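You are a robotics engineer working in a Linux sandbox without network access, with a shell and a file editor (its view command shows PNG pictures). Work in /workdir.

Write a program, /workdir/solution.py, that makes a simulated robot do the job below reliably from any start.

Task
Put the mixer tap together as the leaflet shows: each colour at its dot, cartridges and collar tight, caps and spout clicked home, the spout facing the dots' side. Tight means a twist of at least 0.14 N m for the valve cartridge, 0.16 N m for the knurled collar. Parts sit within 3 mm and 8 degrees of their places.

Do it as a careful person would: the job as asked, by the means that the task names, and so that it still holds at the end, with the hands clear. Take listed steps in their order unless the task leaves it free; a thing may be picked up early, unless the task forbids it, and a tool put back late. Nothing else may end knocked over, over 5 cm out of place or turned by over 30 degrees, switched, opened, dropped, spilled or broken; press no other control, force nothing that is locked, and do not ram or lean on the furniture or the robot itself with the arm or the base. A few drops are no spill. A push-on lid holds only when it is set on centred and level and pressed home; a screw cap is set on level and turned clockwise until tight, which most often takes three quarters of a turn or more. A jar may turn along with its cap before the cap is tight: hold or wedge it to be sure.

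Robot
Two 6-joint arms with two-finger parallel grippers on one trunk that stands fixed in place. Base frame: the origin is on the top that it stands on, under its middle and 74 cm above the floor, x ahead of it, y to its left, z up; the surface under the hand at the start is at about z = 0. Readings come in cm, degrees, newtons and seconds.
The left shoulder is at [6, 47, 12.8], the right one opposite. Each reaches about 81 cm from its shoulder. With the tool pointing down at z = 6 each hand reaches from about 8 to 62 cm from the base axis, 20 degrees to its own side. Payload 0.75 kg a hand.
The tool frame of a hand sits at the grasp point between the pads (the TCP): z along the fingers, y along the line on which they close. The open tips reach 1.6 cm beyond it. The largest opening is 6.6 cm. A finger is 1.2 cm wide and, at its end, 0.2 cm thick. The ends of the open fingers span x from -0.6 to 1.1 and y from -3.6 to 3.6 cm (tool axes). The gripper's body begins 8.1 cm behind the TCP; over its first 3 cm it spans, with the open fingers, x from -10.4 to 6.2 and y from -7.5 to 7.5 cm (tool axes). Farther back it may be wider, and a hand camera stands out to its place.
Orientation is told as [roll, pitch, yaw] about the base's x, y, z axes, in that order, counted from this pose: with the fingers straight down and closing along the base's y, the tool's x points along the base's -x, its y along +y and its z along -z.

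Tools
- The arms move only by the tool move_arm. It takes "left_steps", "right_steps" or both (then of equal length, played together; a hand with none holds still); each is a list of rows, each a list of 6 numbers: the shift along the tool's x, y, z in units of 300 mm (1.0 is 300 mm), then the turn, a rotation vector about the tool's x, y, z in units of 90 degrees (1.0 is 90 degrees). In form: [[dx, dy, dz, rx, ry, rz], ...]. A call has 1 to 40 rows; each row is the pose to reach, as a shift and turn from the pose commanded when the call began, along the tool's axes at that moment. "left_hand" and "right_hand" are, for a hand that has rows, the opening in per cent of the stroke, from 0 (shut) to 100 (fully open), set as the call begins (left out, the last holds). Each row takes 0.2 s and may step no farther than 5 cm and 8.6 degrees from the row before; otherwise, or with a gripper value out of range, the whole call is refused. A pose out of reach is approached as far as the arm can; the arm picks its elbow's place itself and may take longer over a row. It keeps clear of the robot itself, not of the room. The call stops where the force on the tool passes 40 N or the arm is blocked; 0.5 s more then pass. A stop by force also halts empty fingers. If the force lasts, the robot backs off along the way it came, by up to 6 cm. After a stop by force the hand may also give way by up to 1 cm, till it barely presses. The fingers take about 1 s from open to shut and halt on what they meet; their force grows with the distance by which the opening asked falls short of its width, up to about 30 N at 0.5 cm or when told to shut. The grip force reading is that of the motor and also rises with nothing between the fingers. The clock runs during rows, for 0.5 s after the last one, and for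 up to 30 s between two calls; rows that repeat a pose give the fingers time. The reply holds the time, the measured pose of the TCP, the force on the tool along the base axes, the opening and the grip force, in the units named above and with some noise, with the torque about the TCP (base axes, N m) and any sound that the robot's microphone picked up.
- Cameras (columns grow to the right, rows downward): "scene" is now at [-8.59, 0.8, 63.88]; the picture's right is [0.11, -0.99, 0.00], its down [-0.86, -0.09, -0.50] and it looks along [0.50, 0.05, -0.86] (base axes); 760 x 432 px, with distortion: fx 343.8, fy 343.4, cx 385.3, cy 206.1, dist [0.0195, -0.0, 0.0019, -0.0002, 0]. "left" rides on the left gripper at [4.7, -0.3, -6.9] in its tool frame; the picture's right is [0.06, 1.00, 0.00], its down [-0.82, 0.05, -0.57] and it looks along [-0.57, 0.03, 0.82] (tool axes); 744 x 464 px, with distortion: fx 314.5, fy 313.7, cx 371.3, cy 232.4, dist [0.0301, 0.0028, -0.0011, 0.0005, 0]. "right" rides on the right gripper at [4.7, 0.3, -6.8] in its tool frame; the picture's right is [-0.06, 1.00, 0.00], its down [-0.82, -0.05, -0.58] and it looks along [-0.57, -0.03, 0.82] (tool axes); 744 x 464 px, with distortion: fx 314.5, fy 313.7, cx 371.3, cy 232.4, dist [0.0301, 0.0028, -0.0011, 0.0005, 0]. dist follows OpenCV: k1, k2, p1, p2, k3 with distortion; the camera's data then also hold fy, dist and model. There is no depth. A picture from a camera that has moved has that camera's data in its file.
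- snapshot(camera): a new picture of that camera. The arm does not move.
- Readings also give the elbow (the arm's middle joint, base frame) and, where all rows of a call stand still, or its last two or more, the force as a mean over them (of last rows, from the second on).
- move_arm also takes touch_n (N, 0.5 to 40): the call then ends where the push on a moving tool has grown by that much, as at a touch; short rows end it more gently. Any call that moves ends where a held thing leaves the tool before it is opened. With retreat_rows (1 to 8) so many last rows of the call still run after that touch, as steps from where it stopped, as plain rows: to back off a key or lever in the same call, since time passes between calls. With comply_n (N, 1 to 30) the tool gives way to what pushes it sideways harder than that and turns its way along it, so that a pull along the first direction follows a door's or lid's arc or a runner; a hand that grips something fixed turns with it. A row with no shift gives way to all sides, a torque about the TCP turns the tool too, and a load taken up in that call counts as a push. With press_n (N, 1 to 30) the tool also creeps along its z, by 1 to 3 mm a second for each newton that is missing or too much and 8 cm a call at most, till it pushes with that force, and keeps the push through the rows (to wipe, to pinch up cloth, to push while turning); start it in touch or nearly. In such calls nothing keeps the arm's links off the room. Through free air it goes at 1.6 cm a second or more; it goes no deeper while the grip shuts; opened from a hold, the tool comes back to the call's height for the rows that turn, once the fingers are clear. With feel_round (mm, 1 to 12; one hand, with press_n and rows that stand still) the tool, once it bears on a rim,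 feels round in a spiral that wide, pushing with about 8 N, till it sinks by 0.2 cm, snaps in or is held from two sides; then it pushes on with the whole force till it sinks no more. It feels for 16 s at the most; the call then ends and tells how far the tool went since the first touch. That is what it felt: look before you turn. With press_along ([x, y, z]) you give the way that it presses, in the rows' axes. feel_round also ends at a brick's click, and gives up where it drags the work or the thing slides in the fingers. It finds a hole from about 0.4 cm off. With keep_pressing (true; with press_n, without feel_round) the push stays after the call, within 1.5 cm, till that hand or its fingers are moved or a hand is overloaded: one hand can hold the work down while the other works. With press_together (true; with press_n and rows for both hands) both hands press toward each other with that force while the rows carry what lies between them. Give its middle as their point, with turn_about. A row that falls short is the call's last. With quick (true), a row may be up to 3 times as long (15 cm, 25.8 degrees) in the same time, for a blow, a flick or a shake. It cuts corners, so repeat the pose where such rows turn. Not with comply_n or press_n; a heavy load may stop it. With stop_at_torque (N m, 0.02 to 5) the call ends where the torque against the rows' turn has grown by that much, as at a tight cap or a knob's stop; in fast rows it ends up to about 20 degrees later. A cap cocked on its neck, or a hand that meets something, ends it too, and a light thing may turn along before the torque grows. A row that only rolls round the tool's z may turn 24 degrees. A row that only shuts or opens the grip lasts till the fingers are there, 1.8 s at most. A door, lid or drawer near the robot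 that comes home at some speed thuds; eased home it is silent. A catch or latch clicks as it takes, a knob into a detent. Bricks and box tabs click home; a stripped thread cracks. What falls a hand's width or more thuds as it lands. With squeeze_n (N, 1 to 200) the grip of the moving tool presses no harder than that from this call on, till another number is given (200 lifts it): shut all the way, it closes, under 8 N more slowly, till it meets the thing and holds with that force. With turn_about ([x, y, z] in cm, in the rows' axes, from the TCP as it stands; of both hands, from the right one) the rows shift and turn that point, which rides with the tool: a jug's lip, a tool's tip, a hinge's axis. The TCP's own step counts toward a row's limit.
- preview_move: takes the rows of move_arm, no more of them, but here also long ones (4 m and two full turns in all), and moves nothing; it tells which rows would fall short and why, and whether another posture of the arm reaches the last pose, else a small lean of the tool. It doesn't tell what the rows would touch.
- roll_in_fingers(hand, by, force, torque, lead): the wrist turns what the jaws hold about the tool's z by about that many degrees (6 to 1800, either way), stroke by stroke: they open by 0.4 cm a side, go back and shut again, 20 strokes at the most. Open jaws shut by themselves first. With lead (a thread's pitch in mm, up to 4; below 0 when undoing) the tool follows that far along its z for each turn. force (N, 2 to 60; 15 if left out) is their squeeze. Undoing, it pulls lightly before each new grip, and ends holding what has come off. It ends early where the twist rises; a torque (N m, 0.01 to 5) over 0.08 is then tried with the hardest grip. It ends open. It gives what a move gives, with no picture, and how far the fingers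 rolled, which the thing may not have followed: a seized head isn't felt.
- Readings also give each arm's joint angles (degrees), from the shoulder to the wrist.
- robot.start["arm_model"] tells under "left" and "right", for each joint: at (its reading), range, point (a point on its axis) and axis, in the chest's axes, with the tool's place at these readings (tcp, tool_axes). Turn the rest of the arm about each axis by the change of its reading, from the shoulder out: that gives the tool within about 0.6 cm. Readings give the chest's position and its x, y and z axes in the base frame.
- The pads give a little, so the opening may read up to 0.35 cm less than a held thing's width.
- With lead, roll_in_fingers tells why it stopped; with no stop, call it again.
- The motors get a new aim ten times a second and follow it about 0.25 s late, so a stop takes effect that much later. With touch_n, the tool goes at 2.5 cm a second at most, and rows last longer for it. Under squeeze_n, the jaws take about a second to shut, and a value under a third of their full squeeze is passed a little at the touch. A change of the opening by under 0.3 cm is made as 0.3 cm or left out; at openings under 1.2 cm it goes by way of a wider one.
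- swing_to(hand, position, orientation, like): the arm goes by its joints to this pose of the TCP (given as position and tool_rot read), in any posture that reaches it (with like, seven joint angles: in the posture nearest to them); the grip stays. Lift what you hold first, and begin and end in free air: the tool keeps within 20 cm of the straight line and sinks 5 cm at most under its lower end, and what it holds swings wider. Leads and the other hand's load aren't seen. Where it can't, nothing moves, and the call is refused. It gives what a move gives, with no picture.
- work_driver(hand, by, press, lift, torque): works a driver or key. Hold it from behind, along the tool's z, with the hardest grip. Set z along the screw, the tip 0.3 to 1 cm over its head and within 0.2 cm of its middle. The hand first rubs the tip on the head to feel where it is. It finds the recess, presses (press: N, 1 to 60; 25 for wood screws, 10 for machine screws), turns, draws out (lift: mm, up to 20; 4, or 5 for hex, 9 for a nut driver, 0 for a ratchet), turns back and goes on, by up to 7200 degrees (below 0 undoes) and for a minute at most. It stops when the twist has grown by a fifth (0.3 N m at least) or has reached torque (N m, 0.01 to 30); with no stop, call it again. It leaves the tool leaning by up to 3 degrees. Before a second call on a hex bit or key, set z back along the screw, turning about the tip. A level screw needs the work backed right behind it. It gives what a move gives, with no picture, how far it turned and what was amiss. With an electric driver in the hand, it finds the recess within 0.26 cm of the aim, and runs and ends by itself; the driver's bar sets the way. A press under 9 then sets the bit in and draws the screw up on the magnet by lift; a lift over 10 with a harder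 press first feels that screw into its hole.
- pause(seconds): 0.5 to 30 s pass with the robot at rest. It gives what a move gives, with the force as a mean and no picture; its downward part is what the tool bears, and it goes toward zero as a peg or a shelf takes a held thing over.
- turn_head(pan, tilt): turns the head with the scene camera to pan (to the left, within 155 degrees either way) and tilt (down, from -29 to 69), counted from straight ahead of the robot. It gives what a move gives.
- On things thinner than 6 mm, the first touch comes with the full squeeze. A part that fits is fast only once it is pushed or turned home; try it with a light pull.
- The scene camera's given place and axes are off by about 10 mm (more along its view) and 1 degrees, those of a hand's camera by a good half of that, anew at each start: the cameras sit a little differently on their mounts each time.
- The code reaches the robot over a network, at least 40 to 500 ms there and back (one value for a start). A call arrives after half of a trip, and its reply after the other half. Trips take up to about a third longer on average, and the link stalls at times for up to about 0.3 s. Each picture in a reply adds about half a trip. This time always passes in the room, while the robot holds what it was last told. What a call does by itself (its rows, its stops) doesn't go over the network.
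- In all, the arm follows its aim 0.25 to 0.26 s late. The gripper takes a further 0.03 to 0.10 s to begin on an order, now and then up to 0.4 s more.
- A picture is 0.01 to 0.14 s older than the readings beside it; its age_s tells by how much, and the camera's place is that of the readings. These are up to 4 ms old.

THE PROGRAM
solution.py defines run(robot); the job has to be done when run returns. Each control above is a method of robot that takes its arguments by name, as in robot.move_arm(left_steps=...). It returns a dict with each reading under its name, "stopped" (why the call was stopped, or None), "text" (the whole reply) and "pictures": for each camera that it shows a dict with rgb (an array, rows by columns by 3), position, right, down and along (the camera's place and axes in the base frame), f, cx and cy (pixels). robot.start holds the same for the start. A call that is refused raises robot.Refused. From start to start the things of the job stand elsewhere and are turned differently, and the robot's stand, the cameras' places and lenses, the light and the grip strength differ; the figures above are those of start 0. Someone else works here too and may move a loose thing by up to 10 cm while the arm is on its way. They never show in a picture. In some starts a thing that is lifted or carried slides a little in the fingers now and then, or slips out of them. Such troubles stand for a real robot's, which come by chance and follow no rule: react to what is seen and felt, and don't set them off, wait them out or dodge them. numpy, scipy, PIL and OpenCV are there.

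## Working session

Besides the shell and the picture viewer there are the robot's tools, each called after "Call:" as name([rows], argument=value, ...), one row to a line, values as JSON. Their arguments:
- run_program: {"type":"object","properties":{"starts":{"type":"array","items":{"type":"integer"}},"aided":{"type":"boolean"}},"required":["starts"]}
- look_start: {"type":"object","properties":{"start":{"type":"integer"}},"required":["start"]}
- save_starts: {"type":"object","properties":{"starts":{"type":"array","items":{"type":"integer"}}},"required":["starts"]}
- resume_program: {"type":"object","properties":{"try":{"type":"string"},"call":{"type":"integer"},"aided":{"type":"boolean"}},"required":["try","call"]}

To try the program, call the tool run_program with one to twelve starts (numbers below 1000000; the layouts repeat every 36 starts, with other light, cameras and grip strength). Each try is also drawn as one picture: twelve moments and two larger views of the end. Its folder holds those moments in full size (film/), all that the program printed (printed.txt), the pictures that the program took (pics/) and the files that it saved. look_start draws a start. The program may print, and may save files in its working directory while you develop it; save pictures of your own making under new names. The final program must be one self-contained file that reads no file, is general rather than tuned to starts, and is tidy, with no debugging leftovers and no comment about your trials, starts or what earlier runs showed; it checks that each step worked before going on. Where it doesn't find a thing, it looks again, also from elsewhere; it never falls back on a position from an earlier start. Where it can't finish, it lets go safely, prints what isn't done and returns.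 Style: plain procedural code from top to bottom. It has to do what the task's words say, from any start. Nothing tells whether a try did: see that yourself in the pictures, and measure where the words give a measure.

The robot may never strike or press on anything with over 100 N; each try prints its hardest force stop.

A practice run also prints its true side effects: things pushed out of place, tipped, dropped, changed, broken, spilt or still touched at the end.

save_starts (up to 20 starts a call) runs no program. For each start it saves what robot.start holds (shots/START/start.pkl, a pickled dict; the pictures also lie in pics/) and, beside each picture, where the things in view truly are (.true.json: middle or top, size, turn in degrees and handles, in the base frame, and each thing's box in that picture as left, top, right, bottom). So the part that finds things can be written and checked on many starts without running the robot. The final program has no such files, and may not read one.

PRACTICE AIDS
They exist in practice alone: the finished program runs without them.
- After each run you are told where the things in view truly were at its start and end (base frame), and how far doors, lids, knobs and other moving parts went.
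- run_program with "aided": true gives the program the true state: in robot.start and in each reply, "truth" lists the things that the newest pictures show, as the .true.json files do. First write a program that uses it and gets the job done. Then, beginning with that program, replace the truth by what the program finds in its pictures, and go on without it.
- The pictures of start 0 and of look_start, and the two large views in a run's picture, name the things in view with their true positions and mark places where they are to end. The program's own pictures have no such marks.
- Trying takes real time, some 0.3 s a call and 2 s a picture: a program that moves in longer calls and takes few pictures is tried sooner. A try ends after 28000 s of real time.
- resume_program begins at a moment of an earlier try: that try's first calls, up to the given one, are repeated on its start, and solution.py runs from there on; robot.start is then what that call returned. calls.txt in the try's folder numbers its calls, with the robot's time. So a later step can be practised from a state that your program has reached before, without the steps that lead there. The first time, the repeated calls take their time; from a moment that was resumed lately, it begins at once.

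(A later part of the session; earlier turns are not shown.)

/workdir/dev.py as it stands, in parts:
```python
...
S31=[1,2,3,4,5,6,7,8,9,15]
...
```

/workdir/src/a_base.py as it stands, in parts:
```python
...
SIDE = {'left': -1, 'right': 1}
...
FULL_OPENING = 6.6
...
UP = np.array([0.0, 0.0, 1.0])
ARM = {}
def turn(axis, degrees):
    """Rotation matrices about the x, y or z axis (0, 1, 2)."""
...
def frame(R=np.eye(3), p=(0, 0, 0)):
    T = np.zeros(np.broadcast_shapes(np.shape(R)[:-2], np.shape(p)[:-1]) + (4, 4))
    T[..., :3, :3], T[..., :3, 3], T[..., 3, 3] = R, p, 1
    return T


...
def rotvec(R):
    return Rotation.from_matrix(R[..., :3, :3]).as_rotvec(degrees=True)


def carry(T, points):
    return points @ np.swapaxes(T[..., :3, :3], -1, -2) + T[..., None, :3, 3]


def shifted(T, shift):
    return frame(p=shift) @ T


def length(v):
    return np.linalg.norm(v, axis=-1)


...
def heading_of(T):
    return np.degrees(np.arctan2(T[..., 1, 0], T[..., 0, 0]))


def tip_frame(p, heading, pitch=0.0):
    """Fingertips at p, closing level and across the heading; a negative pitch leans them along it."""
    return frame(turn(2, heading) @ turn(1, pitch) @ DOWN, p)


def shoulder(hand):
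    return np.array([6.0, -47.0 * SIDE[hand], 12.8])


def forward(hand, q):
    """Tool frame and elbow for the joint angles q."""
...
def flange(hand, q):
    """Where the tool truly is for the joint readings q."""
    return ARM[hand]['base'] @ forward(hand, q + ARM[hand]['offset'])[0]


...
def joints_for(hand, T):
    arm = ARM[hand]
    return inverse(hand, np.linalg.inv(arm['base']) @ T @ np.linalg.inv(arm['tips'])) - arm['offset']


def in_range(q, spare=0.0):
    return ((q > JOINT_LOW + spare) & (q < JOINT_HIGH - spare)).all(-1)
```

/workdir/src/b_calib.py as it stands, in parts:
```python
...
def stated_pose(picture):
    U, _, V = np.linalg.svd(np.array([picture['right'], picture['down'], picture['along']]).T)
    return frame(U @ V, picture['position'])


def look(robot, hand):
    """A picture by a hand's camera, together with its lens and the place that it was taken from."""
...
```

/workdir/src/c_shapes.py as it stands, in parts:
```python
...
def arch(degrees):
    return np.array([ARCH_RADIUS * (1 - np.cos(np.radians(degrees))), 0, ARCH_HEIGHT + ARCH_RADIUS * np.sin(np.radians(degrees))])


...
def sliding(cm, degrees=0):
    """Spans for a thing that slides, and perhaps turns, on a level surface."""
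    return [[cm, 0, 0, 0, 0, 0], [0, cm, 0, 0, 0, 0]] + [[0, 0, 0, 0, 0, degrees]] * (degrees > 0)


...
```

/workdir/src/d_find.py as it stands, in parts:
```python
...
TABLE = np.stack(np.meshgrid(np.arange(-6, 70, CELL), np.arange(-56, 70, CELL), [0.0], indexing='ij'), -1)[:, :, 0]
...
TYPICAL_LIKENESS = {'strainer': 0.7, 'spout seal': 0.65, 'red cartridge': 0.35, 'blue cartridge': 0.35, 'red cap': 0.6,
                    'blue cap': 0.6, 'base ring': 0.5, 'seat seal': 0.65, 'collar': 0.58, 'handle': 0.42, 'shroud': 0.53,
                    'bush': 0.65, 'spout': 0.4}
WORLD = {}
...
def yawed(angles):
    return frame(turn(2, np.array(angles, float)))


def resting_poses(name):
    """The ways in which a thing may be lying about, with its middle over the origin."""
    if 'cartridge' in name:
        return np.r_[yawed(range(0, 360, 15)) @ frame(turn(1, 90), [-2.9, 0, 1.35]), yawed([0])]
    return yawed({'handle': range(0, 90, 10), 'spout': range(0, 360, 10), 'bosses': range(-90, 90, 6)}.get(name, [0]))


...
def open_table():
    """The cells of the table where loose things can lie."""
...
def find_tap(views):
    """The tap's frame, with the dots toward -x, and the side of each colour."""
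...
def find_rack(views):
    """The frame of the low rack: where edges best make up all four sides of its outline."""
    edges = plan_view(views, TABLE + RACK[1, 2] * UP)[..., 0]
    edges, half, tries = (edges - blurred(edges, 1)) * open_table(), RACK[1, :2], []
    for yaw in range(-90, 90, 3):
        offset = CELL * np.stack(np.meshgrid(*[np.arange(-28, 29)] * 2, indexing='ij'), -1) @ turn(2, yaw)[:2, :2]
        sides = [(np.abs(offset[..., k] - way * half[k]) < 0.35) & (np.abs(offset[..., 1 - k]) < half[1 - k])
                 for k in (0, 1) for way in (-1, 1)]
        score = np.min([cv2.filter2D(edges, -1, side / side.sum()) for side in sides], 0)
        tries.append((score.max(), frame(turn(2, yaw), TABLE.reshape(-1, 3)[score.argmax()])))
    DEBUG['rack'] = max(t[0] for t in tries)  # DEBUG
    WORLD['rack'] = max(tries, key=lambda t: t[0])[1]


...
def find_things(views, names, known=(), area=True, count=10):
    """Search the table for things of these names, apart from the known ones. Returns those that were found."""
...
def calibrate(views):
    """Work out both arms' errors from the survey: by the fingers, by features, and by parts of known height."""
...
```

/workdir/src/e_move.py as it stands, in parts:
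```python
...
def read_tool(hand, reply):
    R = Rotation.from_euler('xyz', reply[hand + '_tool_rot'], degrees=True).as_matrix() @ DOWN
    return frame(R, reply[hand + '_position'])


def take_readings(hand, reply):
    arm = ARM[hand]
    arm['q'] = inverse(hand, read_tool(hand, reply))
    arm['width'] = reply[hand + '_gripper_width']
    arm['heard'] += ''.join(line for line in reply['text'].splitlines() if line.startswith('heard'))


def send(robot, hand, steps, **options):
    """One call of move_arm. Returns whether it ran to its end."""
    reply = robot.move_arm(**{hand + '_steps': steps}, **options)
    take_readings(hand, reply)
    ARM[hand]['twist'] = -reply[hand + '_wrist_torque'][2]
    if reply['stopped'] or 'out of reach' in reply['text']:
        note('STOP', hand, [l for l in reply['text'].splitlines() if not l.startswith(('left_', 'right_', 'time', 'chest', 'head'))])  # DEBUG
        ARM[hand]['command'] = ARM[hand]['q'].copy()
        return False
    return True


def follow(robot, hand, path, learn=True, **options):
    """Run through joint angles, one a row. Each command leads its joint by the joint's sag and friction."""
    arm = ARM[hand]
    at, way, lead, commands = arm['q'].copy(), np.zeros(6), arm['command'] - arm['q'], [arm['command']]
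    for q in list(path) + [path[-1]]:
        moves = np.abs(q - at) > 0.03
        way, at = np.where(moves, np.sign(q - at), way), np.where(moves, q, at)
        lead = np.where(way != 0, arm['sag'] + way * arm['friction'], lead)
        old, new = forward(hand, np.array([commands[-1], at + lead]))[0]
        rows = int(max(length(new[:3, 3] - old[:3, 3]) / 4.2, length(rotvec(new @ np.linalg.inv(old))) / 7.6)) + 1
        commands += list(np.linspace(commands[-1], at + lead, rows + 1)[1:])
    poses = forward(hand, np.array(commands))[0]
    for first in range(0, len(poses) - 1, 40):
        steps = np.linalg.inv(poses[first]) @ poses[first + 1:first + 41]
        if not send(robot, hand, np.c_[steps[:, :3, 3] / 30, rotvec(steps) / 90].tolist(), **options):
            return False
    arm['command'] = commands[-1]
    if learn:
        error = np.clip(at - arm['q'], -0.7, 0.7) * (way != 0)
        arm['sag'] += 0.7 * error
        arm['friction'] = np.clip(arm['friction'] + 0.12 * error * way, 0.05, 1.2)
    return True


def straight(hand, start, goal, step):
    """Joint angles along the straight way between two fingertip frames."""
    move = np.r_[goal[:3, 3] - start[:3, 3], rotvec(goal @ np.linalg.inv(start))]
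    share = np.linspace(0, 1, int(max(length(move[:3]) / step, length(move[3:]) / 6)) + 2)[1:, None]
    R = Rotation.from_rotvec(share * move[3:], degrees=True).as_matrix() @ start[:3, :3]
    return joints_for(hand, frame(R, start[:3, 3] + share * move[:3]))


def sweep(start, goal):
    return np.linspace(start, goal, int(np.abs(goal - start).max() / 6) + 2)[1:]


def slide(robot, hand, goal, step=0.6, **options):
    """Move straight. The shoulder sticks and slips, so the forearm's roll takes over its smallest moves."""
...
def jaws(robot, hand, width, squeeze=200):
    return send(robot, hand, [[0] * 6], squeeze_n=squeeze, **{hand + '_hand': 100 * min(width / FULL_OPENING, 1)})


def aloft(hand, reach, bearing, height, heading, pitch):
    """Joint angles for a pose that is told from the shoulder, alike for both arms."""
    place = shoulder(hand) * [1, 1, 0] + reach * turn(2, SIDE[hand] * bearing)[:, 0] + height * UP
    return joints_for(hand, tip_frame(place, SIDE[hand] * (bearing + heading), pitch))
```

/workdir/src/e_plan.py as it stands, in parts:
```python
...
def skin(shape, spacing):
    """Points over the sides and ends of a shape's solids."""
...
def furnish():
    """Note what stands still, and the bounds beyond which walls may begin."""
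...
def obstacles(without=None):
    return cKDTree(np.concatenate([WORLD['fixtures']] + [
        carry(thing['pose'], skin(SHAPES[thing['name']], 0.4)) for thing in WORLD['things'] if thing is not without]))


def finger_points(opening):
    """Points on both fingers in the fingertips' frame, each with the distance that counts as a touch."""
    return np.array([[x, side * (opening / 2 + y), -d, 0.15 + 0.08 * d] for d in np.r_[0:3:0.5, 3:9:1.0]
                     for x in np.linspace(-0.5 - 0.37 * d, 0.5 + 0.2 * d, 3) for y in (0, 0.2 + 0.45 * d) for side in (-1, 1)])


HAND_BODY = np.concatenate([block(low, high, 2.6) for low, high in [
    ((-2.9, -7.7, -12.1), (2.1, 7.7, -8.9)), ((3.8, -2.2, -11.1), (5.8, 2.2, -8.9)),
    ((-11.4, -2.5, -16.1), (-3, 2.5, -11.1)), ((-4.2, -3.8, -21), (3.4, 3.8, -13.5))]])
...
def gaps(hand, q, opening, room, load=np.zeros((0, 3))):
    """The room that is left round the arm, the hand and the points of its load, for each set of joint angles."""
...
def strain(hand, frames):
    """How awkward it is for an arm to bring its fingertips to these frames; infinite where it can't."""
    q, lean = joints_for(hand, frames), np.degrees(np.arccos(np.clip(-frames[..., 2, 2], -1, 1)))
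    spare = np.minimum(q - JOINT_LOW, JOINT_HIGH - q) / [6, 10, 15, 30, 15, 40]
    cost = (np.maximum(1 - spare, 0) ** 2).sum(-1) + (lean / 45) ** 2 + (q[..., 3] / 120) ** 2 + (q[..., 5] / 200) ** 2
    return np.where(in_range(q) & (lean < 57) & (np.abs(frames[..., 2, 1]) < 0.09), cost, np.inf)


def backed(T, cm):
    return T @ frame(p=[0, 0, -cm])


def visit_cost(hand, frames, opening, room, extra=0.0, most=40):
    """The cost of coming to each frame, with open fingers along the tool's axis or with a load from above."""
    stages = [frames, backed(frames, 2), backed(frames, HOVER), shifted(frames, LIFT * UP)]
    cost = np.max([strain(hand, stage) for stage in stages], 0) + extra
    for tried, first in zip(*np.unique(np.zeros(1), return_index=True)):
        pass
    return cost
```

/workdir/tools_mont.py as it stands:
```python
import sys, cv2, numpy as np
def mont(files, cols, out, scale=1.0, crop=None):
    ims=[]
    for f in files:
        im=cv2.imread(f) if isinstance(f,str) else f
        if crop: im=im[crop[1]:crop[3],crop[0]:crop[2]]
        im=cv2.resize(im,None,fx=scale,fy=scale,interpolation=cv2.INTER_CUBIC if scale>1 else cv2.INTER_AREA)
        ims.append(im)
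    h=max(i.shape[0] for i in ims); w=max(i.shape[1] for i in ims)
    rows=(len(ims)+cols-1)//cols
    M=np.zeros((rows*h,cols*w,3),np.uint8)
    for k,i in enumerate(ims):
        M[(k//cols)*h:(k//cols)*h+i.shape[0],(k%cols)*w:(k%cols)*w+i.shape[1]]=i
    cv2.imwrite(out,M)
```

```bash
cd /workdir; python3 - <<'E'
p='src/d_find.py'; s=open(p).read()
s=s.replace("""        score = np.min([cv2.filter2D(edges, -1, side / side.sum()) for side in sides], 0)
""","""        sides = np.array([cv2.filter2D(edges, -1, side / side.sum()) for side in sides])
        score = sides.min(0) + sides.mean(0)
""")
open(p,'w').write(s)
p='src/e_plan.py'; s=open(p).read()
s=s[:s.index('def visit_cost(')]
s+='''def visit_cost(hand, frames, opening, room, extra=0.0, most=24):
    """The cost of coming to each frame, along the tool's axis or from above. Only the cheapest few are checked and count."""
    stages = np.array([frames, backed(frames, 2), backed(frames, HOVER), shifted(frames, LIFT * UP)])
    rough, cost = strain(hand, stages).max(0) + extra, np.full(len(frames), np.inf)
    best = [k for k in np.argsort(rough)[:most] if np.isfinite(rough[k])]
    if best:
        gap = gaps(hand, joints_for(hand, stages[:, best]), opening, room).min(0)
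        cost[best] = rough[best] + np.where(gap > 0.1, 5 * np.maximum(1 - gap / 1.3, 0) ** 2, np.inf)
    return cost


def raised(hand, q, height):
    """The joint angles with the fingertips at least that high, and drawn in as far as that needs."""
    T = tips(hand, q)
    inward = (shoulder(hand) - T[:3, 3]) * [1, 1, 0]
    shifts = max(height - T[2, 3], 0) * UP + np.arange(0, 20, 2)[:, None] * inward / length(inward)
    choices = joints_for(hand, shifted(T, shifts))
    return choices[in_range(choices, 0.5).argmax()] if in_range(choices, 0.5).any() and T[2, 3] < height else q


def route(hand, goal, opening, room, load):
    """The lowest way to the joint angles that keeps well clear of everything: its corners, and how tight it is."""
    start, routes = ARM[hand]['q'], []
    vias = [[raised(hand, start, height), raised(hand, goal, height)] for height in (0, 6, 9, 12, 15, 19, 23)]
    vias += [[via[0], aloft(hand, *middle), via[1]] for via in vias[2::2] for middle in WAYPOINTS]
    for via in vias:
        corners = [start] + via + [goal]
        q = np.concatenate([sweep(a, b, 1.5) for a, b in zip(corners, corners[1:])])
        T, gap = tips(hand, q), gaps(hand, q, opening, room, load)
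        gap = np.minimum(gap, carry(T, np.r_[load, [[0, 0, 0]]])[..., 2].min(-1))
        ends = np.minimum(length(T[:, :3, 3] - T[0, :3, 3]) / 5 + gap[0], length(T[:, :3, 3] - T[-1, :3, 3]) / 5 + gap[-1])
        routes.append((np.max(np.minimum(ends - 0.3, 1.9) - gap), corners[1:]))
        if routes[-1][0] <= 0:
            break
    return min(routes, key=lambda r: r[0])[::-1]


# ---------------------------------------------------------------- choosing grips and ways

def grips(name):
    """The ways to hold a thing: the fingertips in the thing's frame, and whether it can be fitted from that grip."""
    part, found = PARTS[name], []

    def add(point, heading, pitch, width, direct, cost=0.0):
        T = backed(tip_frame(point, heading, pitch), -0.3)
        found.append({'T': T, 'heading': heading, 'width': width, 'opening': min(width + 1.4, FULL_OPENING), 'direct': direct, 'cost': cost})
    if name == 'spout':
        own = cKDTree(skin(SHAPES[name], 0.4))
        for heading in range(-180, 180, 15):
            for pitch in (-55, -45, 45):
                add(5.0 * UP, heading, pitch, part['width'], True)
        for heading in (0, 180):
            for pitch in range(-50, 51, 10):
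                add(arch(90), heading, pitch, part['width'], True, 3.0)
        return [g for g in found if own.query(carry(backed(g['T'], 0), HAND_BODY))[0].min() > 1.6
                and own.query(carry(g['T'], finger_points(g['opening'])[:, :3]))[0].min() > 0.5]
    for pitch in range(-140, 141, 5) if 'cartridge' in name else range(-55, 46, 5):
        rise = 0.3 + 0.3 * abs(np.sin(np.radians(pitch)))
        if name == 'handle' and abs(pitch) > 15:
            add((0.6 + rise) * UP, 0, pitch, 5.5, False, 1.0)
        elif pitch % 10 == 0 or abs(pitch) > 30:
            add((part['tip'] + rise) * UP, 45 * (name == 'handle'), pitch, part['width'], abs(pitch) <= 10, abs(pitch) / 40 * (abs(pitch) <= 10))
    return found


def symmetries(name):
    return yawed({'handle': range(0, 360, 90), 'spout': [0]}.get(name, range(0, 360, 15)))


def seated(hand, boss, name, grip):
    """The frame of a thing at table level under its boss, turned as the hand will fit it."""
    return WORLD['seats'][hand, boss] @ yawed(180 if name == 'spout' else SIDE[hand] * WORKING_HEADING - grip['heading'])


def resting_places(name, boss, room):
    """Free places on the table, and for each the cost of getting the thing from there to its boss."""
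    spots = TABLE[::8, ::8][open_table()[::8, ::8]]
    free = room.query(spots + UP)[0] - max(length(skin(SHAPES[name], 1)[:, :2]))
    keep = (free > 1.8) & (spots[:, 0] > 8) & (spots[:, 0] < 50) & (np.abs(spots[:, 1]) < 42)
    spots, cost = spots[keep], 3 * np.maximum(1 - free[keep] / 5, 0) ** 2
    onward = np.full(len(spots), np.inf)
    for hand in [hand for hand in SIDE if (hand, boss) in WORLD['seats']]:
        frames = tip_frame(spots + (PARTS[name]['tip'] + HOVER) * UP, SIDE[hand] * WORKING_HEADING)
        onward = np.minimum(onward, np.maximum(strain(hand, frames), strain(hand, shifted(frames, -HOVER * UP))) * 2)
    ready = np.isfinite(onward)
    onward[~ready] = 8 + 0.2 * cKDTree(spots[ready]).query(spots[~ready])[0]
    places, cost = frame(p=spots), cost + onward
    if 'cartridge' in name:
        outward = [spots - shoulder(hand) for hand in SIDE]
        lying = [frame(turn(2, np.degrees(np.arctan2(-d[:, 1], -d[:, 0]))), spots) @ resting_poses(name)[0] for d in outward]
        penalty = [np.where((length(d[:, :2]) > 36) & (length(d[:, :2]) < 58) & (free[keep] > 4), 9, np.inf) for d in outward]
        places, cost = np.concatenate([places] + lying), np.concatenate([cost] + [cost + p for p in penalty])
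    return places, cost


def plan(thing, boss):
    """The best next move for a thing: a hand, a grip, the turn of the thing within its symmetry, and either nothing more,
    to fit it at once, or a place on the table from where it can be taken better."""
    name, room, moves, picks = thing['name'], obstacles(thing), [], []
    turns = symmetries(name)
    for direct in (True, False):
        for hand in SIDE:
            for grip in [grip for grip in grips(name) if grip['direct'] == direct]:
                frames = thing['pose'] @ turns @ grip['T']
                cost = visit_cost(hand, frames, grip['opening'], room, grip['cost'] + setbacks(thing, hand, frames))
                move = {'cost': cost.min(), 'hand': hand, 'grip': grip, 'turn': turns[cost.argmin()], 'place': None}
                picks += [move] * int(np.isfinite(move['cost']))
                if direct and np.isfinite(move['cost']) and (hand, boss) in WORLD['seats']:
                    moves.append(dict(move, cost=move['cost'] + fitting_cost(hand, boss, name, grip, room)))
        if name == 'spout' or min([move['cost'] for move in moves], default=np.inf) < RELAY_COST:
            return min(moves, key=lambda move: move['cost'], default=None)
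    places, onward = resting_places(name, boss, room)
    places, onward = (places[:, None] @ turns).reshape(-1, 4, 4), np.repeat(onward, len(turns))
    for hand in SIDE:
        for move in sorted([move for move in picks if move['hand'] == hand], key=lambda move: move['cost'])[:12]:
            cost = visit_cost(hand, places @ move['grip']['T'], move['grip']['opening'], room, onward, 60)
            moves.append(dict(move, cost=RELAY_COST + move['cost'] + cost.min(), place=places[cost.argmin()]))
    return min([move for move in moves if np.isfinite(move['cost'])], key=lambda move: move['cost'], default=None)


def fitting_cost(hand, boss, name, grip, room):
    part = PARTS[name]
    frames = shifted(seated(hand, boss, name, grip), np.outer([part['release'], part['over'] + ENTRY], UP)) @ grip['T']
    if name == 'spout':
        return max(visit_cost(hand, frames[:1], grip['opening'], room)[0], strain(hand, frames).max())
    return strain(hand, frames).max()


def setbacks(thing, hand, frames):
    """An extra cost for grips like those that failed on this thing where it lies."""
    cost = np.zeros(len(frames))
    for other, T in thing.get('failed', []):
        cost += 6 * (other == hand) * np.exp(-(length(rotvec(frames @ np.linalg.inv(T))) / 20) ** 2)
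    return cost
'''
open(p,'w').write(s)

p='src/e_move.py'; s=open(p).read()
old=s[s.index('def send('):s.index('def straight(')]
s=s.replace(old,'''def send(robot, hand, steps, **options):
    """One call of move_arm. Returns whether it ran to its end."""
    reply = robot.move_arm(**{hand + '_steps': steps}, **options)
    take_readings(hand, reply)
    if reply['stopped'] or 'out of reach' in reply['text']:
        note('STOP', hand, [l for l in reply['text'].splitlines() if not l.startswith(('left_', 'right_', 'time', 'chest', 'head'))])  # DEBUG
        ARM[hand]['command'] = ARM[hand]['q'].copy()
        return False
    return True


def drive(robot, hand, aims, **options):
    """Send the motors through these joint angles, in rows of a size that the robot takes."""
    commands = [ARM[hand]['command']]
    for aim in list(aims) + [aims[-1]]:
        old, new = forward(hand, np.array([commands[-1], aim]))[0]
        rows = int(max(length(new[:3, 3] - old[:3, 3]) / 4.2, length(rotvec(new @ np.linalg.inv(old))) / 7.6)) + 1
        commands += list(np.linspace(commands[-1], aim, rows + 1)[1:])
    poses = forward(hand, np.array(commands))[0]
    for first in range(0, len(poses) - 1, 40):
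        steps = np.linalg.inv(poses[first]) @ poses[first + 1:first + 41]
        if not send(robot, hand, np.c_[steps[:, :3, 3] / 30, rotvec(steps) / 90].tolist(), **options):
            return False
    ARM[hand]['command'] = commands[-1]
    return True


def follow(robot, hand, path, learn=True, **options):
    """Run through joint angles. Each motor's aim leads its joint by the joint's sag and friction, which are learnt."""
    arm = ARM[hand]
    at, way, lead, aims = arm['q'].copy(), np.zeros(6), arm['command'] - arm['q'], []
    for q in path:
        moves = np.abs(q - at) > 0.03
        way, at = np.where(moves, np.sign(q - at), way), np.where(moves, q, at)
        lead = np.where(way != 0, arm['sag'] + way * arm['friction'], lead)
        aims.append(at + lead)
    if not drive(robot, hand, aims, **options):
        return False
    if learn:
        error = np.clip(at - arm['q'], -0.7, 0.7) * (way != 0)
        arm['sag'] += 0.7 * error
        arm['friction'] = np.clip(arm['friction'] + 0.12 * error * way, 0.05, 1.2)
    return True


''')
s=s.replace('''def sweep(start, goal):
    return np.linspace(start, goal, int(np.abs(goal - start).max() / 6) + 2)[1:]''','''def sweep(start, goal, step=6.0):
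    return np.linspace(start, goal, int(np.abs(goal - start).max() / step) + 2)[1:]''')
s=s.replace("""    arm['heard'] +=""","""    arm['force'], arm['torque'] = np.array(reply[hand + '_ft_force']), np.array(reply[hand + '_wrist_torque'])
    arm['heard'] +=""")
open(p,'w').write(s)
E
cat > src/f_job.py <<'E'


# ---------------------------------------------------------------- the job

PARKED = (24, 8, 22, 0, 0)
LOOKOUTS = [PARKED, (33, 20, 20, -30, 15), (44, 15, 23, 0, -5), (42, 40, 22, 10, -10), (44, 60, 21, -10, 0),
            (38, 68, 20, -40, -10), (38, 55, 20, -100, -10), (32, 30, 20, -120, 0), (30, 45, 21, -50, 25),
            (28, 40, 20, 50, -25), (36, 64, 20, 65, 10), (27, 62, 20, 150, 0), (36, 10, 20, 150, -10)]
WAYPOINTS = [(40, 55, 17, 0, 0), (36, 25, 19, 0, 0)]
WORKING_HEADING, HOVER, LIFT, ENTRY, RELAY_COST = 45, 5.0, 3.0, 0.9, 4.0

# For each part: the fingertips' height over its foot, its width there and the squeeze; then the height of its foot
# as it meets what it goes onto, as it is let go, and at home.
PARTS = {name: dict(zip(('tip', 'width', 'squeeze', 'over', 'release', 'home'), values)) for name, values in {
    'seat seal': (0.42, 1.8, 5, 6.4, 6.15, 4.4), 'red cartridge': (1.35, 2.7, 20, 6.4, 5.75, 5.7),
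    'blue cartridge': (1.35, 2.7, 20, 6.4, 5.75, 5.7), 'base ring': (0.27, 4.6, 10, 11.0, 4.6, 4.4),
    'shroud': (2.0, 4.0, 12, 11.0, 5.4, 5.2), 'handle': (0.9, 2.2, 15, 11.0, 8.75, 8.6),
    'red cap': (0.4, 1.8, 25, 11.0, 10.5, 10.4), 'blue cap': (0.4, 1.8, 25, 11.0, 10.5, 10.4),
    'strainer': (0.42, 2.5, 8, 7.4, 7.15, 4.4), 'bush': (0.9, 2.5, 8, 7.4, 6.65, 5.2),
    'spout seal': (0.42, 2.5, 0, 7.4, 7.15, 6.6), 'collar': (0.6, 4.4, 15, 7.4, 6.75, 6.7),
    'spout': (0, 1.8, 30, 7.8, 5.6, 5.4)}.items()}
LEAFLET = [('seat seal', 'red'), ('seat seal', 'blue'), ('red cartridge', 'red'), ('blue cartridge', 'blue'),
           ('base ring', 'red'), ('base ring', 'blue'), ('shroud', 'red'), ('shroud', 'blue'),
           ('handle', 'red'), ('handle', 'blue'), ('red cap', 'red'), ('blue cap', 'blue'),
           ('strainer', 'middle'), ('bush', 'middle'), ('spout seal', 'middle'), ('collar', 'middle'), ('spout', 'middle')]


def begin(robot):
    for hand in SIDE:
        mount = np.linalg.inv(read_tool(hand, robot.start)) @ stated_pose(robot.start['pictures'][hand])
        ARM[hand] = {'base': np.eye(4), 'offset': np.zeros(6), 'tips': frame(p=[0.38, 0, 1.6]), 'heard': '',
                     'stated mount': mount, 'mount': mount, 'sag': np.array([0, -0.5, -0.3, 0, -0.1, 0]),
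                     'friction': np.array([0.2, 0.55, 0.43, 0.2, 0.25, 0.2]), 'load': None}
        take_readings(hand, robot.start)
        ARM[hand]['command'] = ARM[hand]['q'].copy()
        follow(robot, hand, sweep(ARM[hand]['q'], aloft(hand, *PARKED)))


def survey(robot):
    """Pictures of the whole table by both hands, from above everything that stands on it."""
    views = []
    for hand in SIDE:
        for lookout in LOOKOUTS:
            follow(robot, hand, sweep(ARM[hand]['q'], aloft(hand, *lookout)))
            views.append(look(robot, hand))
        follow(robot, hand, sweep(ARM[hand]['q'], aloft(hand, *PARKED)))
    return views


def travel(robot, hand, goal):
    """Go through free air to the joint angles, with the other arm parked."""
    for other in SIDE:
        if other != hand and np.abs(ARM[other]['q'] - aloft(other, *PARKED)).max() > 3:
            go(robot, other, aloft(other, *PARKED))
    return go(robot, hand, goal)


def go(robot, hand, goal):
    arm, load = ARM[hand], ARM[hand]['load']
    points = carry(load['held'], skin(SHAPES[load['name']], 0.8)) if load else np.zeros((0, 3))
    corners, tightness = route(hand, goal, arm['width'], obstacles(load), points)
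    note('  route', hand, len(corners), '%.1f' % tightness, np.array([tips(hand, q)[2, 3] for q in corners]))  # DEBUG
    for corner in corners:
        if np.abs(corner - arm['q']).max() > 0.8 and not follow(robot, hand, sweep(arm['q'], corner)):
            return False
    return True


def measure_seats(robot):
    """Where each arm finds each boss that it can work on, seen from close by and turned as it will work there."""
    WORLD['seats'] = {}
    for hand in SIDE:
        for boss, y in sorted(WORLD['bosses'].items(), key=lambda item: SIDE[hand] * item[1]):
            seat, heading = WORLD['tap'] @ frame(p=[0, y, 0]), heading_of(WORLD['tap']) + SIDE[hand] * WORKING_HEADING
            frames = tip_frame(seat[:3, 3] + [[0, 0, 11.5], [0, 0, 9]], heading) @ frame(p=[[0, 0, 0], [0, 0, 0]])
            frames[0] = frames[0] @ frame(p=[0, 3.5 * SIDE[hand], 0])
            if np.isfinite(strain(hand, np.r_[frames, shifted(frames[1:], 2.5 * UP)]).max()):
                views = []
                for T in frames:
                    travel(robot, hand, joints_for(hand, T))
                    views.append(look(robot, hand))
                    log('seat', views[-1], boss=boss)  # DEBUG
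                pose, score = fit(SHAPES[boss + ' boss'], seat, views, sliding(0.9) + [[0, 0, 0.5, 0, 0, 0]], 0.12, rounds=4)
                note('seat', hand, boss, (pose - seat)[:3, 3], '%.2f' % score)  # DEBUG
                if score > 0.15:
                    WORLD['seats'][hand, boss] = pose


def locate(thing, view, reach):
    """Measure a thing on the table from close by. Returns whether it is still there."""
    name, upright = thing['name'], thing['pose'][2, 2] > 0.7
    shape = SHAPES[name]
    turns = 8 * reach * (name in ('handle', 'spout') or not upright)
    pose, score = fit(shape, thing['pose'], [view], sliding(reach, turns), 0.12, rounds=3)
    note('  locate', (pose - thing['pose'])[:3, 3], '%.2f' % score)  # DEBUG
    log('locate', view, name=name, pose=pose)  # DEBUG
    if score > 0.3 * TYPICAL_LIKENESS[name]:
        thing['pose'] = pose
    return score > 0.3 * TYPICAL_LIKENESS[name]


def check_load(robot, hand):
    """Measure how the thing sits in the fingers. Returns whether it is still held."""
    load, view = ARM[hand]['load'], look(robot, hand)
    shape = SHAPES['spigot' if load['name'] == 'spout' else load['name']]
    pose, score = fit(shape, tips(hand) @ load['held'], [view], sliding(0.4), 0.08)
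    held = np.linalg.inv(tips(hand)) @ pose
    note('  in hand', (held - load['held'])[:3, 3], '%.2f' % score, 'w', ARM[hand]['width'])  # DEBUG
    log('held', view, name=load['name'], pose=pose)  # DEBUG
    if score > 0.3 * TYPICAL_LIKENESS[load['name']]:
        load['held'] = held
    return True


def pick(robot, thing, move):
    """Take the thing off the table. Returns whether it is in the hand."""
    hand, grip, squeeze = move['hand'], move['grip'], PARTS[thing['name']]['squeeze']
    thing['pose'] = thing['pose'] @ move['turn']
    jaws(robot, hand, grip['opening'])
    if not travel(robot, hand, joints_for(hand, backed(thing['pose'] @ grip['T'], HOVER))):
        return False
    for reach, back in ((1.5, 2.2), (0.4, 0.7)):
        if not locate(thing, look(robot, hand), reach):
            thing['lost'] = True
            return False
        if not slide(robot, hand, backed(thing['pose'] @ grip['T'], back)):
            return False
    if not slide(robot, hand, thing['pose'] @ grip['T'], 0.35, learn=False):
        return False
    note('  at', (np.linalg.inv(thing['pose'] @ grip['T']) @ tips(hand))[:3, 3])  # DEBUG
    jaws(robot, hand, 0, squeeze) if squeeze else jaws(robot, hand, grip['width'] - 0.2)
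    note('  shut', ARM[hand]['width'])  # DEBUG
    if abs(ARM[hand]['width'] + 0.12 - grip['width']) > 0.4:
        return False
    thing['held'] = np.linalg.inv(tips(hand)) @ thing['pose']
    thing['held'][1, 3] -= (thing['held'] @ grip['T'])[1, 3]
    thing['failed'], ARM[hand]['load'] = [], thing
    check_load(robot, hand)
    return slide(robot, hand, shifted(tips(hand), (LIFT + (thing['name'] == 'spout')) * UP))


def let_go(robot, hand, back):
    """Open the fingers a little and draw back along them."""
    load, ARM[hand]['load'] = ARM[hand]['load'], None
    if load:
        load['pose'] = tips(hand) @ load['held']
    jaws(robot, hand, ARM[hand]['width'] + 1.0)
    slide(robot, hand, backed(tips(hand), back))


def set_down(robot, hand, place):
    load = ARM[hand]['load']
    if not travel(robot, hand, joints_for(hand, shifted(place, LIFT * UP) @ np.linalg.inv(load['held']))):
        return False
    check_load(robot, hand)
    for height in (0.8, 0.03):
        slide(robot, hand, shifted(place, height * UP) @ np.linalg.inv(load['held']), 0.4, learn=height > 0.5)
    let_go(robot, hand, HOVER)
    load['pose'] = place
    return True


def relax(robot, hand):
    drive(robot, hand, [ARM[hand]['q'] + ARM[hand]['sag']])


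def press_home(robot, hand):
    """Push straight down, step by step, till it clicks."""
    arm, start = ARM[hand], tips(hand)
    arm['heard'], resting = '', arm['force'][2]
    for depth in np.arange(0.3, 3, 0.3):
        follow(robot, hand, [joints_for(hand, shifted(start, -depth * UP))], learn=False)
        note('  press', '%.1f' % depth, (tips(hand) - start)[:3, 3], arm['force'], arm['torque'], arm['command'] - arm['q'] - arm['sag'], arm['heard'], arm['q'])  # DEBUG
        if 'snap' in arm['heard'] or arm['force'][2] > 28:
            break
    relax(robot, hand)
    return 'snap' in arm['heard']


def insert(robot, hand, boss, grip):
    """Bring the thing in the hand down onto its boss and let it go there."""
    load = ARM[hand]['load']
    part, seat = PARTS[load['name']], seated(hand, boss, load['name'], grip)

    def at(height):
        return shifted(seat, height * UP) @ np.linalg.inv(load['held'])
    if not travel(robot, hand, joints_for(hand, at(part['over'] + ENTRY + 0.6))):
        return False
    check_load(robot, hand)
    entry = part['over'] + ENTRY
    for height in [entry, part['over'] + 0.3] + list(np.arange(part['release'], part['over'] - 0.5, 1.3)[::-1]):
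        if not slide(robot, hand, at(height), 0.35, learn=height > part['over']):
            return False
        note('  down %.2f' % height, (tips(hand) - at(height))[:3, 3], ARM[hand]['force'], truth_of(robot, hand, load))  # DEBUG
    if part['release'] > part['over'] - 0.5:
        slide(robot, hand, at(part['release']), 0.35, learn=False)
        note('  down', (tips(hand) - at(part['release']))[:3, 3], ARM[hand]['force'], truth_of(robot, hand, load))  # DEBUG
    if 'cap' in load['name'] or load['name'] == 'spout':
        press_home(robot, hand)
    let_go(robot, hand, max(entry - part['release'], 3))
    load['pose'] = shifted(seat, part['home'] * UP)
    log('placed', look(robot, hand), name=load['name'], pose=load['pose'], boss=boss)  # DEBUG
    note('  placed', truth_of(robot, hand, load, False))  # DEBUG
    return True


def tighten(robot, hand, thing, boss):
    """Screw a thing down by quarter turns of the wrist, till the twist shows that it is tight."""
    arm, seat, part = ARM[hand], WORLD['seats'][hand, boss], PARTS[thing['name']]
    heading = heading_of(seat) + SIDE[hand] * 90 + 45
    hold = tip_frame(seat[:3, 3] + 6.9 * UP, heading) @ frame(p=arm['tips'][:3, 3] * [1, 1, 0])
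    roll, turned, twist = np.eye(6)[5] * SIDE[hand], 0, 0
    jaws(robot, hand, part['width'] + 0.9)
    travel(robot, hand, joints_for(hand, backed(hold, 3.5)))
    for back in (2, 0.7, 0):
        slide(robot, hand, backed(hold, back))
    start, twists = arm['command'], []
    while turned < 1800 and twist < 0.25:
        jaws(robot, hand, 0, 19 if thing['name'] == 'collar' else 25)
        for angle in (30, 60, 90):
            drive(robot, hand, [start + angle * roll])
            turned, twist = turned + 30, arm['torque'][2]
            twists.append(twist)  # DEBUG
            if twist >= 0.25:
                break
        drive(robot, hand, [arm['command'] - 15 * max(twist - 0.05, 0) * roll])
        jaws(robot, hand, part['width'] + 0.8)
        drive(robot, hand, [start])
    slide(robot, hand, backed(tips(hand), 4.5))
    thing['pose'] = shifted(thing['pose'], -0.5 * UP)
    note('  screwed', turned, np.array(twists))  # DEBUG
    log('screwed', look(robot, hand), name=thing['name'], pose=thing['pose'], boss=boss)  # DEBUG
    note('  placed', truth_of(robot, hand, thing, False))  # DEBUG
    return twist >= 0.25


def search(robot, thing):
    """Look for a thing that is no longer where it was, first round that place, then everywhere."""
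    others = [other for other in WORLD['things'] if other is not thing]
    spot, views = thing['pose'][:3, 3] * [1, 1, 0], []

    def off_sight(choice):
        camera = flange(choice[0], choice[1]) @ ARM[choice[0]]['mount']
        sight = spot - camera[:3, 3]
        return length(sight) * (3 - 2 * sight @ camera[:3, 2] / length(sight))
    choices = sorted([(hand, aloft(hand, *lookout)) for hand in SIDE for lookout in LOOKOUTS], key=off_sight)
    for group, radius in ((choices[:5], 14), (choices[5:], 200)):
        for hand, q in sorted(group, key=lambda choice: (choice[0], choice[1][5])):
            travel(robot, hand, q)
            views.append(look(robot, hand))
            log('search', views[-1], name=thing['name'], pose=thing['pose'])  # DEBUG
        found = find_things(views, [thing['name']], others, length(TABLE - spot) < radius)
        if found:
            note('  found again', (found[0]['pose'] - thing['pose'])[:3, 3])  # DEBUG
            thing.update(pose=found[0]['pose'], lost=False)
            return True
    return False


def install(robot, name, boss):
    """Fetch a part, by way of other places on the table if need be, and fit it. Returns whether that worked."""
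    loose = [thing for thing in WORLD['things'] if thing['name'] == name and not thing.get('fitted')]
    if not loose:
        return False
    thing = max(loose, key=lambda thing: (np.linalg.inv(WORLD['tap']) @ thing['pose'])[1, 3] * WORLD['bosses'][boss])
    for _ in range(8):
        if thing.get('lost') and not search(robot, thing):
            return False
        move = plan(thing, boss)
        if move is None:
            return False
        hand = move['hand']
        note(name, boss, hand, thing['pose'][:2, 3], 'cost %.1f' % move['cost'], describe(thing['pose'] @ move['turn'] @ move['grip']['T']), '' if move['place'] is None else ('relay', move['place'][:3, 3]))  # DEBUG
        if pick(robot, thing, move):
            if move['place'] is not None:
                if set_down(robot, hand, move['place']):
                    continue
            elif insert(robot, hand, boss, move['grip']):
                thing['fitted'] = True
                return tighten(robot, hand, thing, boss) if 'cartridge' in name or name == 'collar' else True
            thing['lost'] = True
        else:
            thing['failed'] = thing.get('failed', []) + [(hand, thing['pose'] @ move['grip']['T'])]
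        note('  FAILED', tips(hand)[:3, 3], truth_of(robot, hand, thing))  # DEBUG
        let_go(robot, hand, 3)
    return False


def run(robot):
    begin(robot)
    views = survey(robot)
    calibrate(views)
    find_tap(views)
    find_rack(views)
    WORLD['things'] = find_things(views, [name for name, _ in LEAFLET])
    del views
    furnish()
    measure_seats(robot)
    checkpoint(robot, 0)  # DEBUG
    work(robot, 0)  # DEBUG


def work(robot, first):
    for step, (name, boss) in list(enumerate(LEAFLET))[first:]:
        if not install(robot, name, boss):
            print('Not done, from this step on:', name, 'at the', boss, 'boss')
            break
        checkpoint(robot, step + 1)  # DEBUG
    for hand in SIDE:
        go(robot, hand, aloft(hand, *PARKED))
E
cat > exp/dbg.py <<'E'


import pickle, time, os  # DEBUG
np.set_printoptions(precision=2, suppress=True, linewidth=220)
DEBUG = {'calls': 0, 'truth': [], 'shots': 0}
def note(*a):
    with open('notes.txt', 'a') as f: print(*a, file=f)
def log(tag, view, **more):
    with open('log.pkl', 'ab') as f:
        pickle.dump(dict(tag=tag, view=dict({k: x for k, x in view.items() if k not in ('edges', 'colours', 'clear')}, rgb=cv2.imencode('.jpg', view['rgb'], [1, 97, cv2.IMWRITE_JPEG_SAMPLING_FACTOR, cv2.IMWRITE_JPEG_SAMPLING_FACTOR_444])[1]),
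                         tips=tips(view['hand'], view['q']), truth=DEBUG['truth'], calls=DEBUG['calls'], **more), f)
def describe(T):
    return 'head %.0f pitch %.0f' % (np.degrees(np.arctan2(-T[0, 1], T[1, 1])), np.degrees(np.arctan2(T[2, 0], -T[2, 2])))
def truth_of(robot, hand, thing, fresh=True):
    if not DEBUG['aided']: return ''
    if fresh and DEBUG.get('fresh'): look(robot, hand)
    elif fresh: return ''
    key = thing['name'].split()[-1]; c = tips(hand)[:2, 3]
    T = [t for t in DEBUG['truth'] if t['name'].split()[-1] == key and ('seat' in t['name']) == ('seat' in thing['name'])]
    if not T: return 'unseen'
    t = min(T, key=lambda t: length(np.array(t['centre'][:2]) - c))
    return '%s tilt %s yaw %s' % (t['centre'], t['tilt'], t['yaw'])
def checkpoint(robot, step):
    with open('state%d.pkl' % step, 'wb') as f:
        pickle.dump(dict(arm={h: {k: x for k, x in ARM[h].items() if k != 'finger misfit'} for h in ARM}, world=WORLD, calls=DEBUG['calls']), f)
    note('== step', step, 'calls', DEBUG['calls'], 'cpu %.0f' % time.process_time())
class Spy:
    def __init__(s, robot): s.r, s.start, s.Refused = robot, robot.start, robot.Refused
    def __getattr__(s, n):
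        def call(**k):
            r = getattr(s.r, n)(**k); DEBUG['calls'] += 1
            if n == 'snapshot': DEBUG['truth'] = r.get('truth', [])
            h = [l for l in r['text'].splitlines() if l.startswith('heard')]
            if h: note('  ', h, 'call', DEBUG['calls'])
            return r
        return call
plain_run = run
def run(robot):
    DEBUG['aided'] = 'truth' in robot.start
    plain_run(Spy(robot))
E
cat > t4.py <<'E'
from dev import *
def describe(T): return '%.0f/%.0f' % (np.degrees(np.arctan2(-T[0, 1], T[1, 1])), np.degrees(np.arctan2(T[2, 0], -T[2, 2])))
for s in S31[int(sys.argv[1])::2]:
    W=pickle.load(open(f'tmp/w{s}.pkl','rb')); WORLD.clear(); WORLD.update(W['world']); ARM.clear(); ARM.update(W['arm']); WORLD['things']=W['things']; furnish()
    WORLD['seats']={}
    for h in SIDE:
        ARM[h]['q']=aloft(h,*PARKED)
        for b,y in WORLD['bosses'].items():
            seat=WORLD['tap']@frame(p=[0,y,0])
            if np.isfinite(strain(h,tip_frame(seat[:3,3]+11.5*UP,SIDE[h]*45))): WORLD['seats'][h,b]=seat
    out=[]; t0=time.time(); tight=[]
    for name,boss in LEAFLET:
        loose=[t for t in WORLD['things'] if t['name']==name and not t.get('fitted')]
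        th=max(loose,key=lambda t:(t['pose']-WORLD['tap'])[1,3]*WORLD['bosses'][boss]); o=name[:2]+name[-3:]+':'
        for k in range(5):
            m=plan(th,boss)
            if m is None: o+='NONE%s'%th['pose'][:2,3].round(); th['fitted']=True; break
            h,g=m['hand'],m['grip']; T=th['pose']@m['turn']@g['T']; o+=h[0]+describe(T).split('/')[1]+('(%.0f)'%m['cost'] if m['cost']>(4 if m['place'] is None else 10) else '')
            if name=='spout': o+=' h%d z%.0f'%(g['heading'],g['T'][2,3])
            q=joints_for(h,backed(T,HOVER)); c,t=route(h,q,g['opening'],obstacles(),np.zeros((0,3))); tight.append(t)
            ARM[h]['q']=joints_for(h,shifted(T,(LIFT+(name=='spout'))*UP)); P=PARTS[name]
            goal=shifted(m['place'],LIFT*UP) if m['place'] is not None else shifted(seated(h,boss,name,g),(P['over']+ENTRY+.6)*UP)
            q=joints_for(h,goal@g['T']); c,t=route(h,q,g['width'],obstacles(th),carry(np.linalg.inv(g['T']),skin(SHAPES[name],.8))); tight.append(t); ARM[h]['q']=q
            if max(tight[-2:])>.2: o+='!%.1f,%.1f'%tuple(tight[-2:])
            if m['place'] is None: th['pose']=shifted(seated(h,boss,name,g),P['home']*UP); th['fitted']=True; break
            th['pose']=m['place']
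        out.append(o)
    print(s,'%.0fs'%(time.time()-t0),' '.join(out),flush=True)
E
(python3 t4.py 0 > tmp/o0.txt 2>&1 &  python3 t4.py 1 > tmp/o1.txt 2>&1; wait); cat tmp/o0.txt tmp/o1.txt
```

```text
1 19s seeal:l0 seeal:r0 redge:l-0(13)l0(13)l0(13)l0(13)l0(13) bldge:l-5(14)r-5(13)r-5(13)r-5(13)r-5(13) baing:l0 baing:r10 shoud:l30l10 shoud:r10 hadle:l0 hadle:r10!0.3,0.4 recap:r-10l0 blcap:l-10!0.1,0.7r0 stner:l0 buush:r0 speal:l0 colar:l0 spout:r0 h180 z14
3 36s seeal:l0 seeal:l0r0 redge:l-15(14)l0(13)l0(13)l0(13)l0(13) bldge:l-5(13)r0(13)r0(13)r0(13)r0(13) baing:l10 baing:r0 shoud:l0 shoud:r35r0 hadle:l0 hadle:r0 recap:r0l0 blcap:l0r0 stner:r0l0 buush:r20l0 speal:l0 colar:l0 spout:NONE[ 46. -19.]
5 46s seeal:l0 seeal:r0l0 redge:l5(17)l0(13)l0(13)l0(13)l0(13) bldge:l10(14)!-0.1,0.3r0(13)r0(13)r0(13)r0(13) baing:l10 baing:l20l0 shoud:l0 shoud:r-20l0 hadle:l10 hadle:l10 recap:r30l0 blcap:l-10 stner:l0 buush:r20l0 speal:l-10 colar:l0 spout:l-45 h60 z5
7 30s seeal:l0 seeal:r0 redge:l0(14)l0(13)l0(13)l0(13)l0(13) bldge:l-10(18)l-25(17)l-25(17)l-25(17)l-25(17) baing:l0 baing:r-45r0 shoud:l40l10 shoud:r0 hadle:l10 hadle:NONE[  3. -32.] recap:r-10l0 blcap:l-20!0.3,1.6r0 stner:l20l0!-0.3,1.8 buush:r0 speal:r10 colar:l0 spout:r0 h180 z14
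9 28s seeal:l0 seeal:r0 redge:l5(13)l0(13)l0(13)l0(13)l0(13) bldge:l40!-0.1,0.4r0 baing:l30l10 baing:r0 shoud:l0 shoud:r0 hadle:l0 hadle:r0 recap:r-20l0 blcap:l0r0 stner:l0 buush:NONE[ 52. -22.] speal:l0 colar:l0 spout:NONE[ 45. -20.]
2 21s seeal:l0 seeal:r0 redge:l-0(17)l0(13)l0(13)l0(13)l0(13) bldge:l0(14)r0(13)r0(13)r0(13)r0(13) baing:l0 baing:r30r0 shoud:l10 shoud:r-10 hadle:l0 hadle:r0 recap:r-20l0 blcap:l0r0 stner:l0 buush:l-10 speal:l0 colar:l0 spout:NONE[ 45. -19.]
4 34s seeal:l0 seeal:l0 redge:l-0(13)l0(13)l0(13)l0(13)l0(13) bldge:l0(13)r0(13)r0(13)r0(13)r0(13) baing:l0 baing:r20l0 shoud:l10 shoud:r0l0 hadle:l0 hadle:l-50(11)l0 recap:l20l10 blcap:NONE[-0. 36.] stner:l-10 buush:l0 speal:l10 colar:l0 spout:l-45 h15 z5
6 25s seeal:l10 seeal:r20r0 redge:l0(13)l0(13)l0(13)l0(13)l0(13) bldge:l-45(12)r0 baing:l0 baing:r0!0.0,0.2 shoud:l0 shoud:r0 hadle:l0 hadle:r10 recap:r0l0 blcap:l0r0 stner:l0 buush:l0 speal:l0 colar:l0 spout:NONE[ 45. -20.]
8 33s seeal:l0 seeal:r0 redge:l-15(14)l0(13)l0(13)l0(13)l0(13) bldge:l-5(15)r10(14)r0(13)r0(13)r0(13) baing:l0!0.2,0.2 baing:r0 shoud:l0 shoud:r0 hadle:l25l0 hadle:r0 recap:r-10l0 blcap:l-20r0 stner:l-10 buush:r-20l0 speal:l10 colar:l0 spout:NONE[ 45. -19.]
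15 24s seeal:l0 seeal:r0 redge:l0 bldge:l35r0 baing:l0 baing:r0 shoud:l10 shoud:r20r0 hadle:l0 hadle:r10 recap:r0l0 blcap:l35r0 stner:l0!0.4,0.4 buush:r30l0 speal:l0 colar:l0 spout:NONE[ 45. -19.]
```

```bash
cd /workdir; python3 - <<'E'
p='src/e_plan.py'; s=open(p).read()
old=s[s.index("    for hand in SIDE:\n        for move in sorted("):s.index("def fitting_cost")]
s=s.replace(old,'''    for move in sorted(picks, key=lambda move: move['cost']):
        allowed = min([move['cost'] for move in moves], default=np.inf) - RELAY_COST - move['cost']
        worth = onward < allowed
        if worth.any():
            cost = visit_cost(move['hand'], places[worth] @ move['grip']['T'], move['grip']['opening'], room, onward[worth], 60, allowed)
            moves.append(dict(move, cost=RELAY_COST + move['cost'] + cost.min(), place=places[worth][cost.argmin()]))
    return min([move for move in moves if np.isfinite(move['cost'])], key=lambda move: move['cost'], default=None)


''')
s=s.replace("extra=0.0, most=24):","extra=0.0, most=24, limit=np.inf):").replace("if np.isfinite(rough[k])]","if rough[k] < limit]")
s=s.replace("& (free[keep] > 4), 9, np.inf)","& (free[keep] > 3), 16, np.inf)")
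s=s.replace("if direct and np.isfinite(move['cost']) and (hand, boss) in WORLD['seats']:","if direct and np.isfinite(move['cost']) and ((hand, boss) in WORLD['seats'] or name == 'spout'):")
s=s.replace("return WORLD['seats'][hand, boss] @ yawed(","return WORLD['seats'].get((hand, boss), WORLD['tap']) @ yawed(")
s=s.replace("for pitch in (-55, -45, 45):","for pitch in (-55, -45, -35, 35, 45):")
open(p,'w').write(s)
E
cat > t5.py <<'E'
from dev import *
def setup(s):
    W=pickle.load(open(f'tmp/w{s}.pkl','rb')); WORLD.clear(); WORLD.update(W['world']); ARM.clear(); ARM.update(W['arm']); WORLD['things']=W['things']; furnish(); WORLD['seats']={}
for s in (1,3,5,4,9):
    setup(s); th=[t for t in WORLD['things'] if t['name']=='spout'][0]; WORLD['things']=[th]
    for y in (-7.5,7.5): WORLD['things']+=[dict(name=n,pose=WORLD['tap']@frame(p=[0,y,PARTS[n]['home']])) for n in ('shroud','handle','red cap')]
    room=obstacles(th); R=[]
    for h in SIDE:
        for g in grips('spout'):
            a=visit_cost(h,(th['pose']@g['T'])[None],g['opening'],room)[0]; b=fitting_cost(h,'middle','spout',g,room)
            if np.isfinite(a+b): R.append((round(a+b,1),h[0],g['heading'],int(round(np.degrees(np.arctan2(g['T'][2,0],-g['T'][2,2])))),int(g['T'][2,3])))
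    print(s,'yaw %.0f'%heading_of(th['pose']),[tuple(map(str,r)) for r in sorted(R) if r[4]<8][:4],[tuple(map(str,r)) for r in sorted(R) if r[4]>8][:2])
print(sorted({(g['heading'],int(round(np.degrees(np.arctan2(g['T'][2,0],-g['T'][2,2]))))) for g in grips('spout') if g['heading']>=75 and g['T'][2,3]<8}))
E
python3 t5.py
```

```text
1 yaw -90 [('1.5', 'r', '165', '35', '4'), ('2.6', 'r', '-15', '-35', '4'), ('3.1', 'r', '-30', '-35', '4'), ('4.0', 'r', '165', '45', '4')] [('0.3', 'r', '180', '0', '14'), ('0.7', 'r', '0', '0', '14')]
3 yaw -90 [] []
5 yaw -90 [('1.6', 'l', '30', '-35', '4'), ('1.6', 'l', '45', '-35', '4'), ('1.6', 'l', '60', '-35', '4'), ('1.7', 'l', '15', '-35', '4')] []
4 yaw -90 [('1.7', 'l', '30', '-35', '4'), ('1.7', 'l', '45', '-35', '4'), ('1.7', 'l', '60', '-35', '4'), ('1.7', 'l', '75', '-35', '4')] []
9 yaw -90 [] []
[(75, -55), (75, -45), (75, -35), (90, -55), (90, -45), (90, -35), (105, -55), (105, 45), (120, 45), (135, 45), (150, 35), (150, 45), (165, 35), (165, 45)]
```

```bash
cd /workdir; cat >> t5.py <<'E'
print()
for s in (3,):
    setup(s); th=[t for t in WORLD['things'] if t['name']=='spout'][0]; WORLD['things']=[th]
    for y in (-7.5,7.5): WORLD['things']+=[dict(name=n,pose=WORLD['tap']@frame(p=[0,y,PARTS[n]['home']])) for n in ('shroud','handle','red cap')]
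    room=obstacles(th); print(WORLD['tap'][:2,3],th['pose'][:2,3],WORLD['leaflet'][0][:2,3],WORLD['leaflet'][1])
    for h in SIDE:
        A={};B={}
        for g in grips('spout'):
            p=int(round(np.degrees(np.arctan2(g['T'][2,0],-g['T'][2,2])))); z=int(g['T'][2,3])
            if np.isfinite(visit_cost(h,(th['pose']@g['T'])[None],g['opening'],room)[0]): A.setdefault((z,p),[]).append(g['heading'])
            if np.isfinite(fitting_cost(h,'middle','spout',g,room)): B.setdefault((z,p),[]).append(g['heading'])
        print(h,'pick',A); print(h,'put',B)
E
python3 t5.py | tail -5
```

```text
[35.02  3.32] [ 45.72 -18.96] [52.02 -4.87] 22.55876013200382
left pick {}
left put {(4, 35): [-150], (4, 45): [-150, -135, -120, -105], (4, -55): [30, 45, 60], (4, -45): [30, 45, 60, 75, 90], (4, -35): [30, 45, 60, 75, 90], (14, 0): [0], (14, 10): [0], (14, 20): [0], (14, 30): [0], (14, -30): [180], (14, -20): [180], (14, -10): [180]}
right pick {(4, 35): [-180], (4, 45): [-165, -120, -105], (4, -35): [0, 15, 30, 45, 60, 75, 90], (4, -55): [15, 60, 75, 90, 105], (4, -45): [15, 30, 45, 60, 75, 90], (14, -30): [0, 180], (14, -20): [0, 180], (14, -10): [0, 180], (14, 0): [0, 180], (14, 10): [0, 180], (14, 20): [0, 180], (14, 30): [0], (14, 40): [0], (14, 50): [0], (14, -50): [180], (14, -40): [180]}
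right put {(4, -45): [-90, -75, -60, -45], (4, -35): [-90, -75, -60, -45], (4, -55): [-60, -45], (4, 45): [105, 120, 135]}
```

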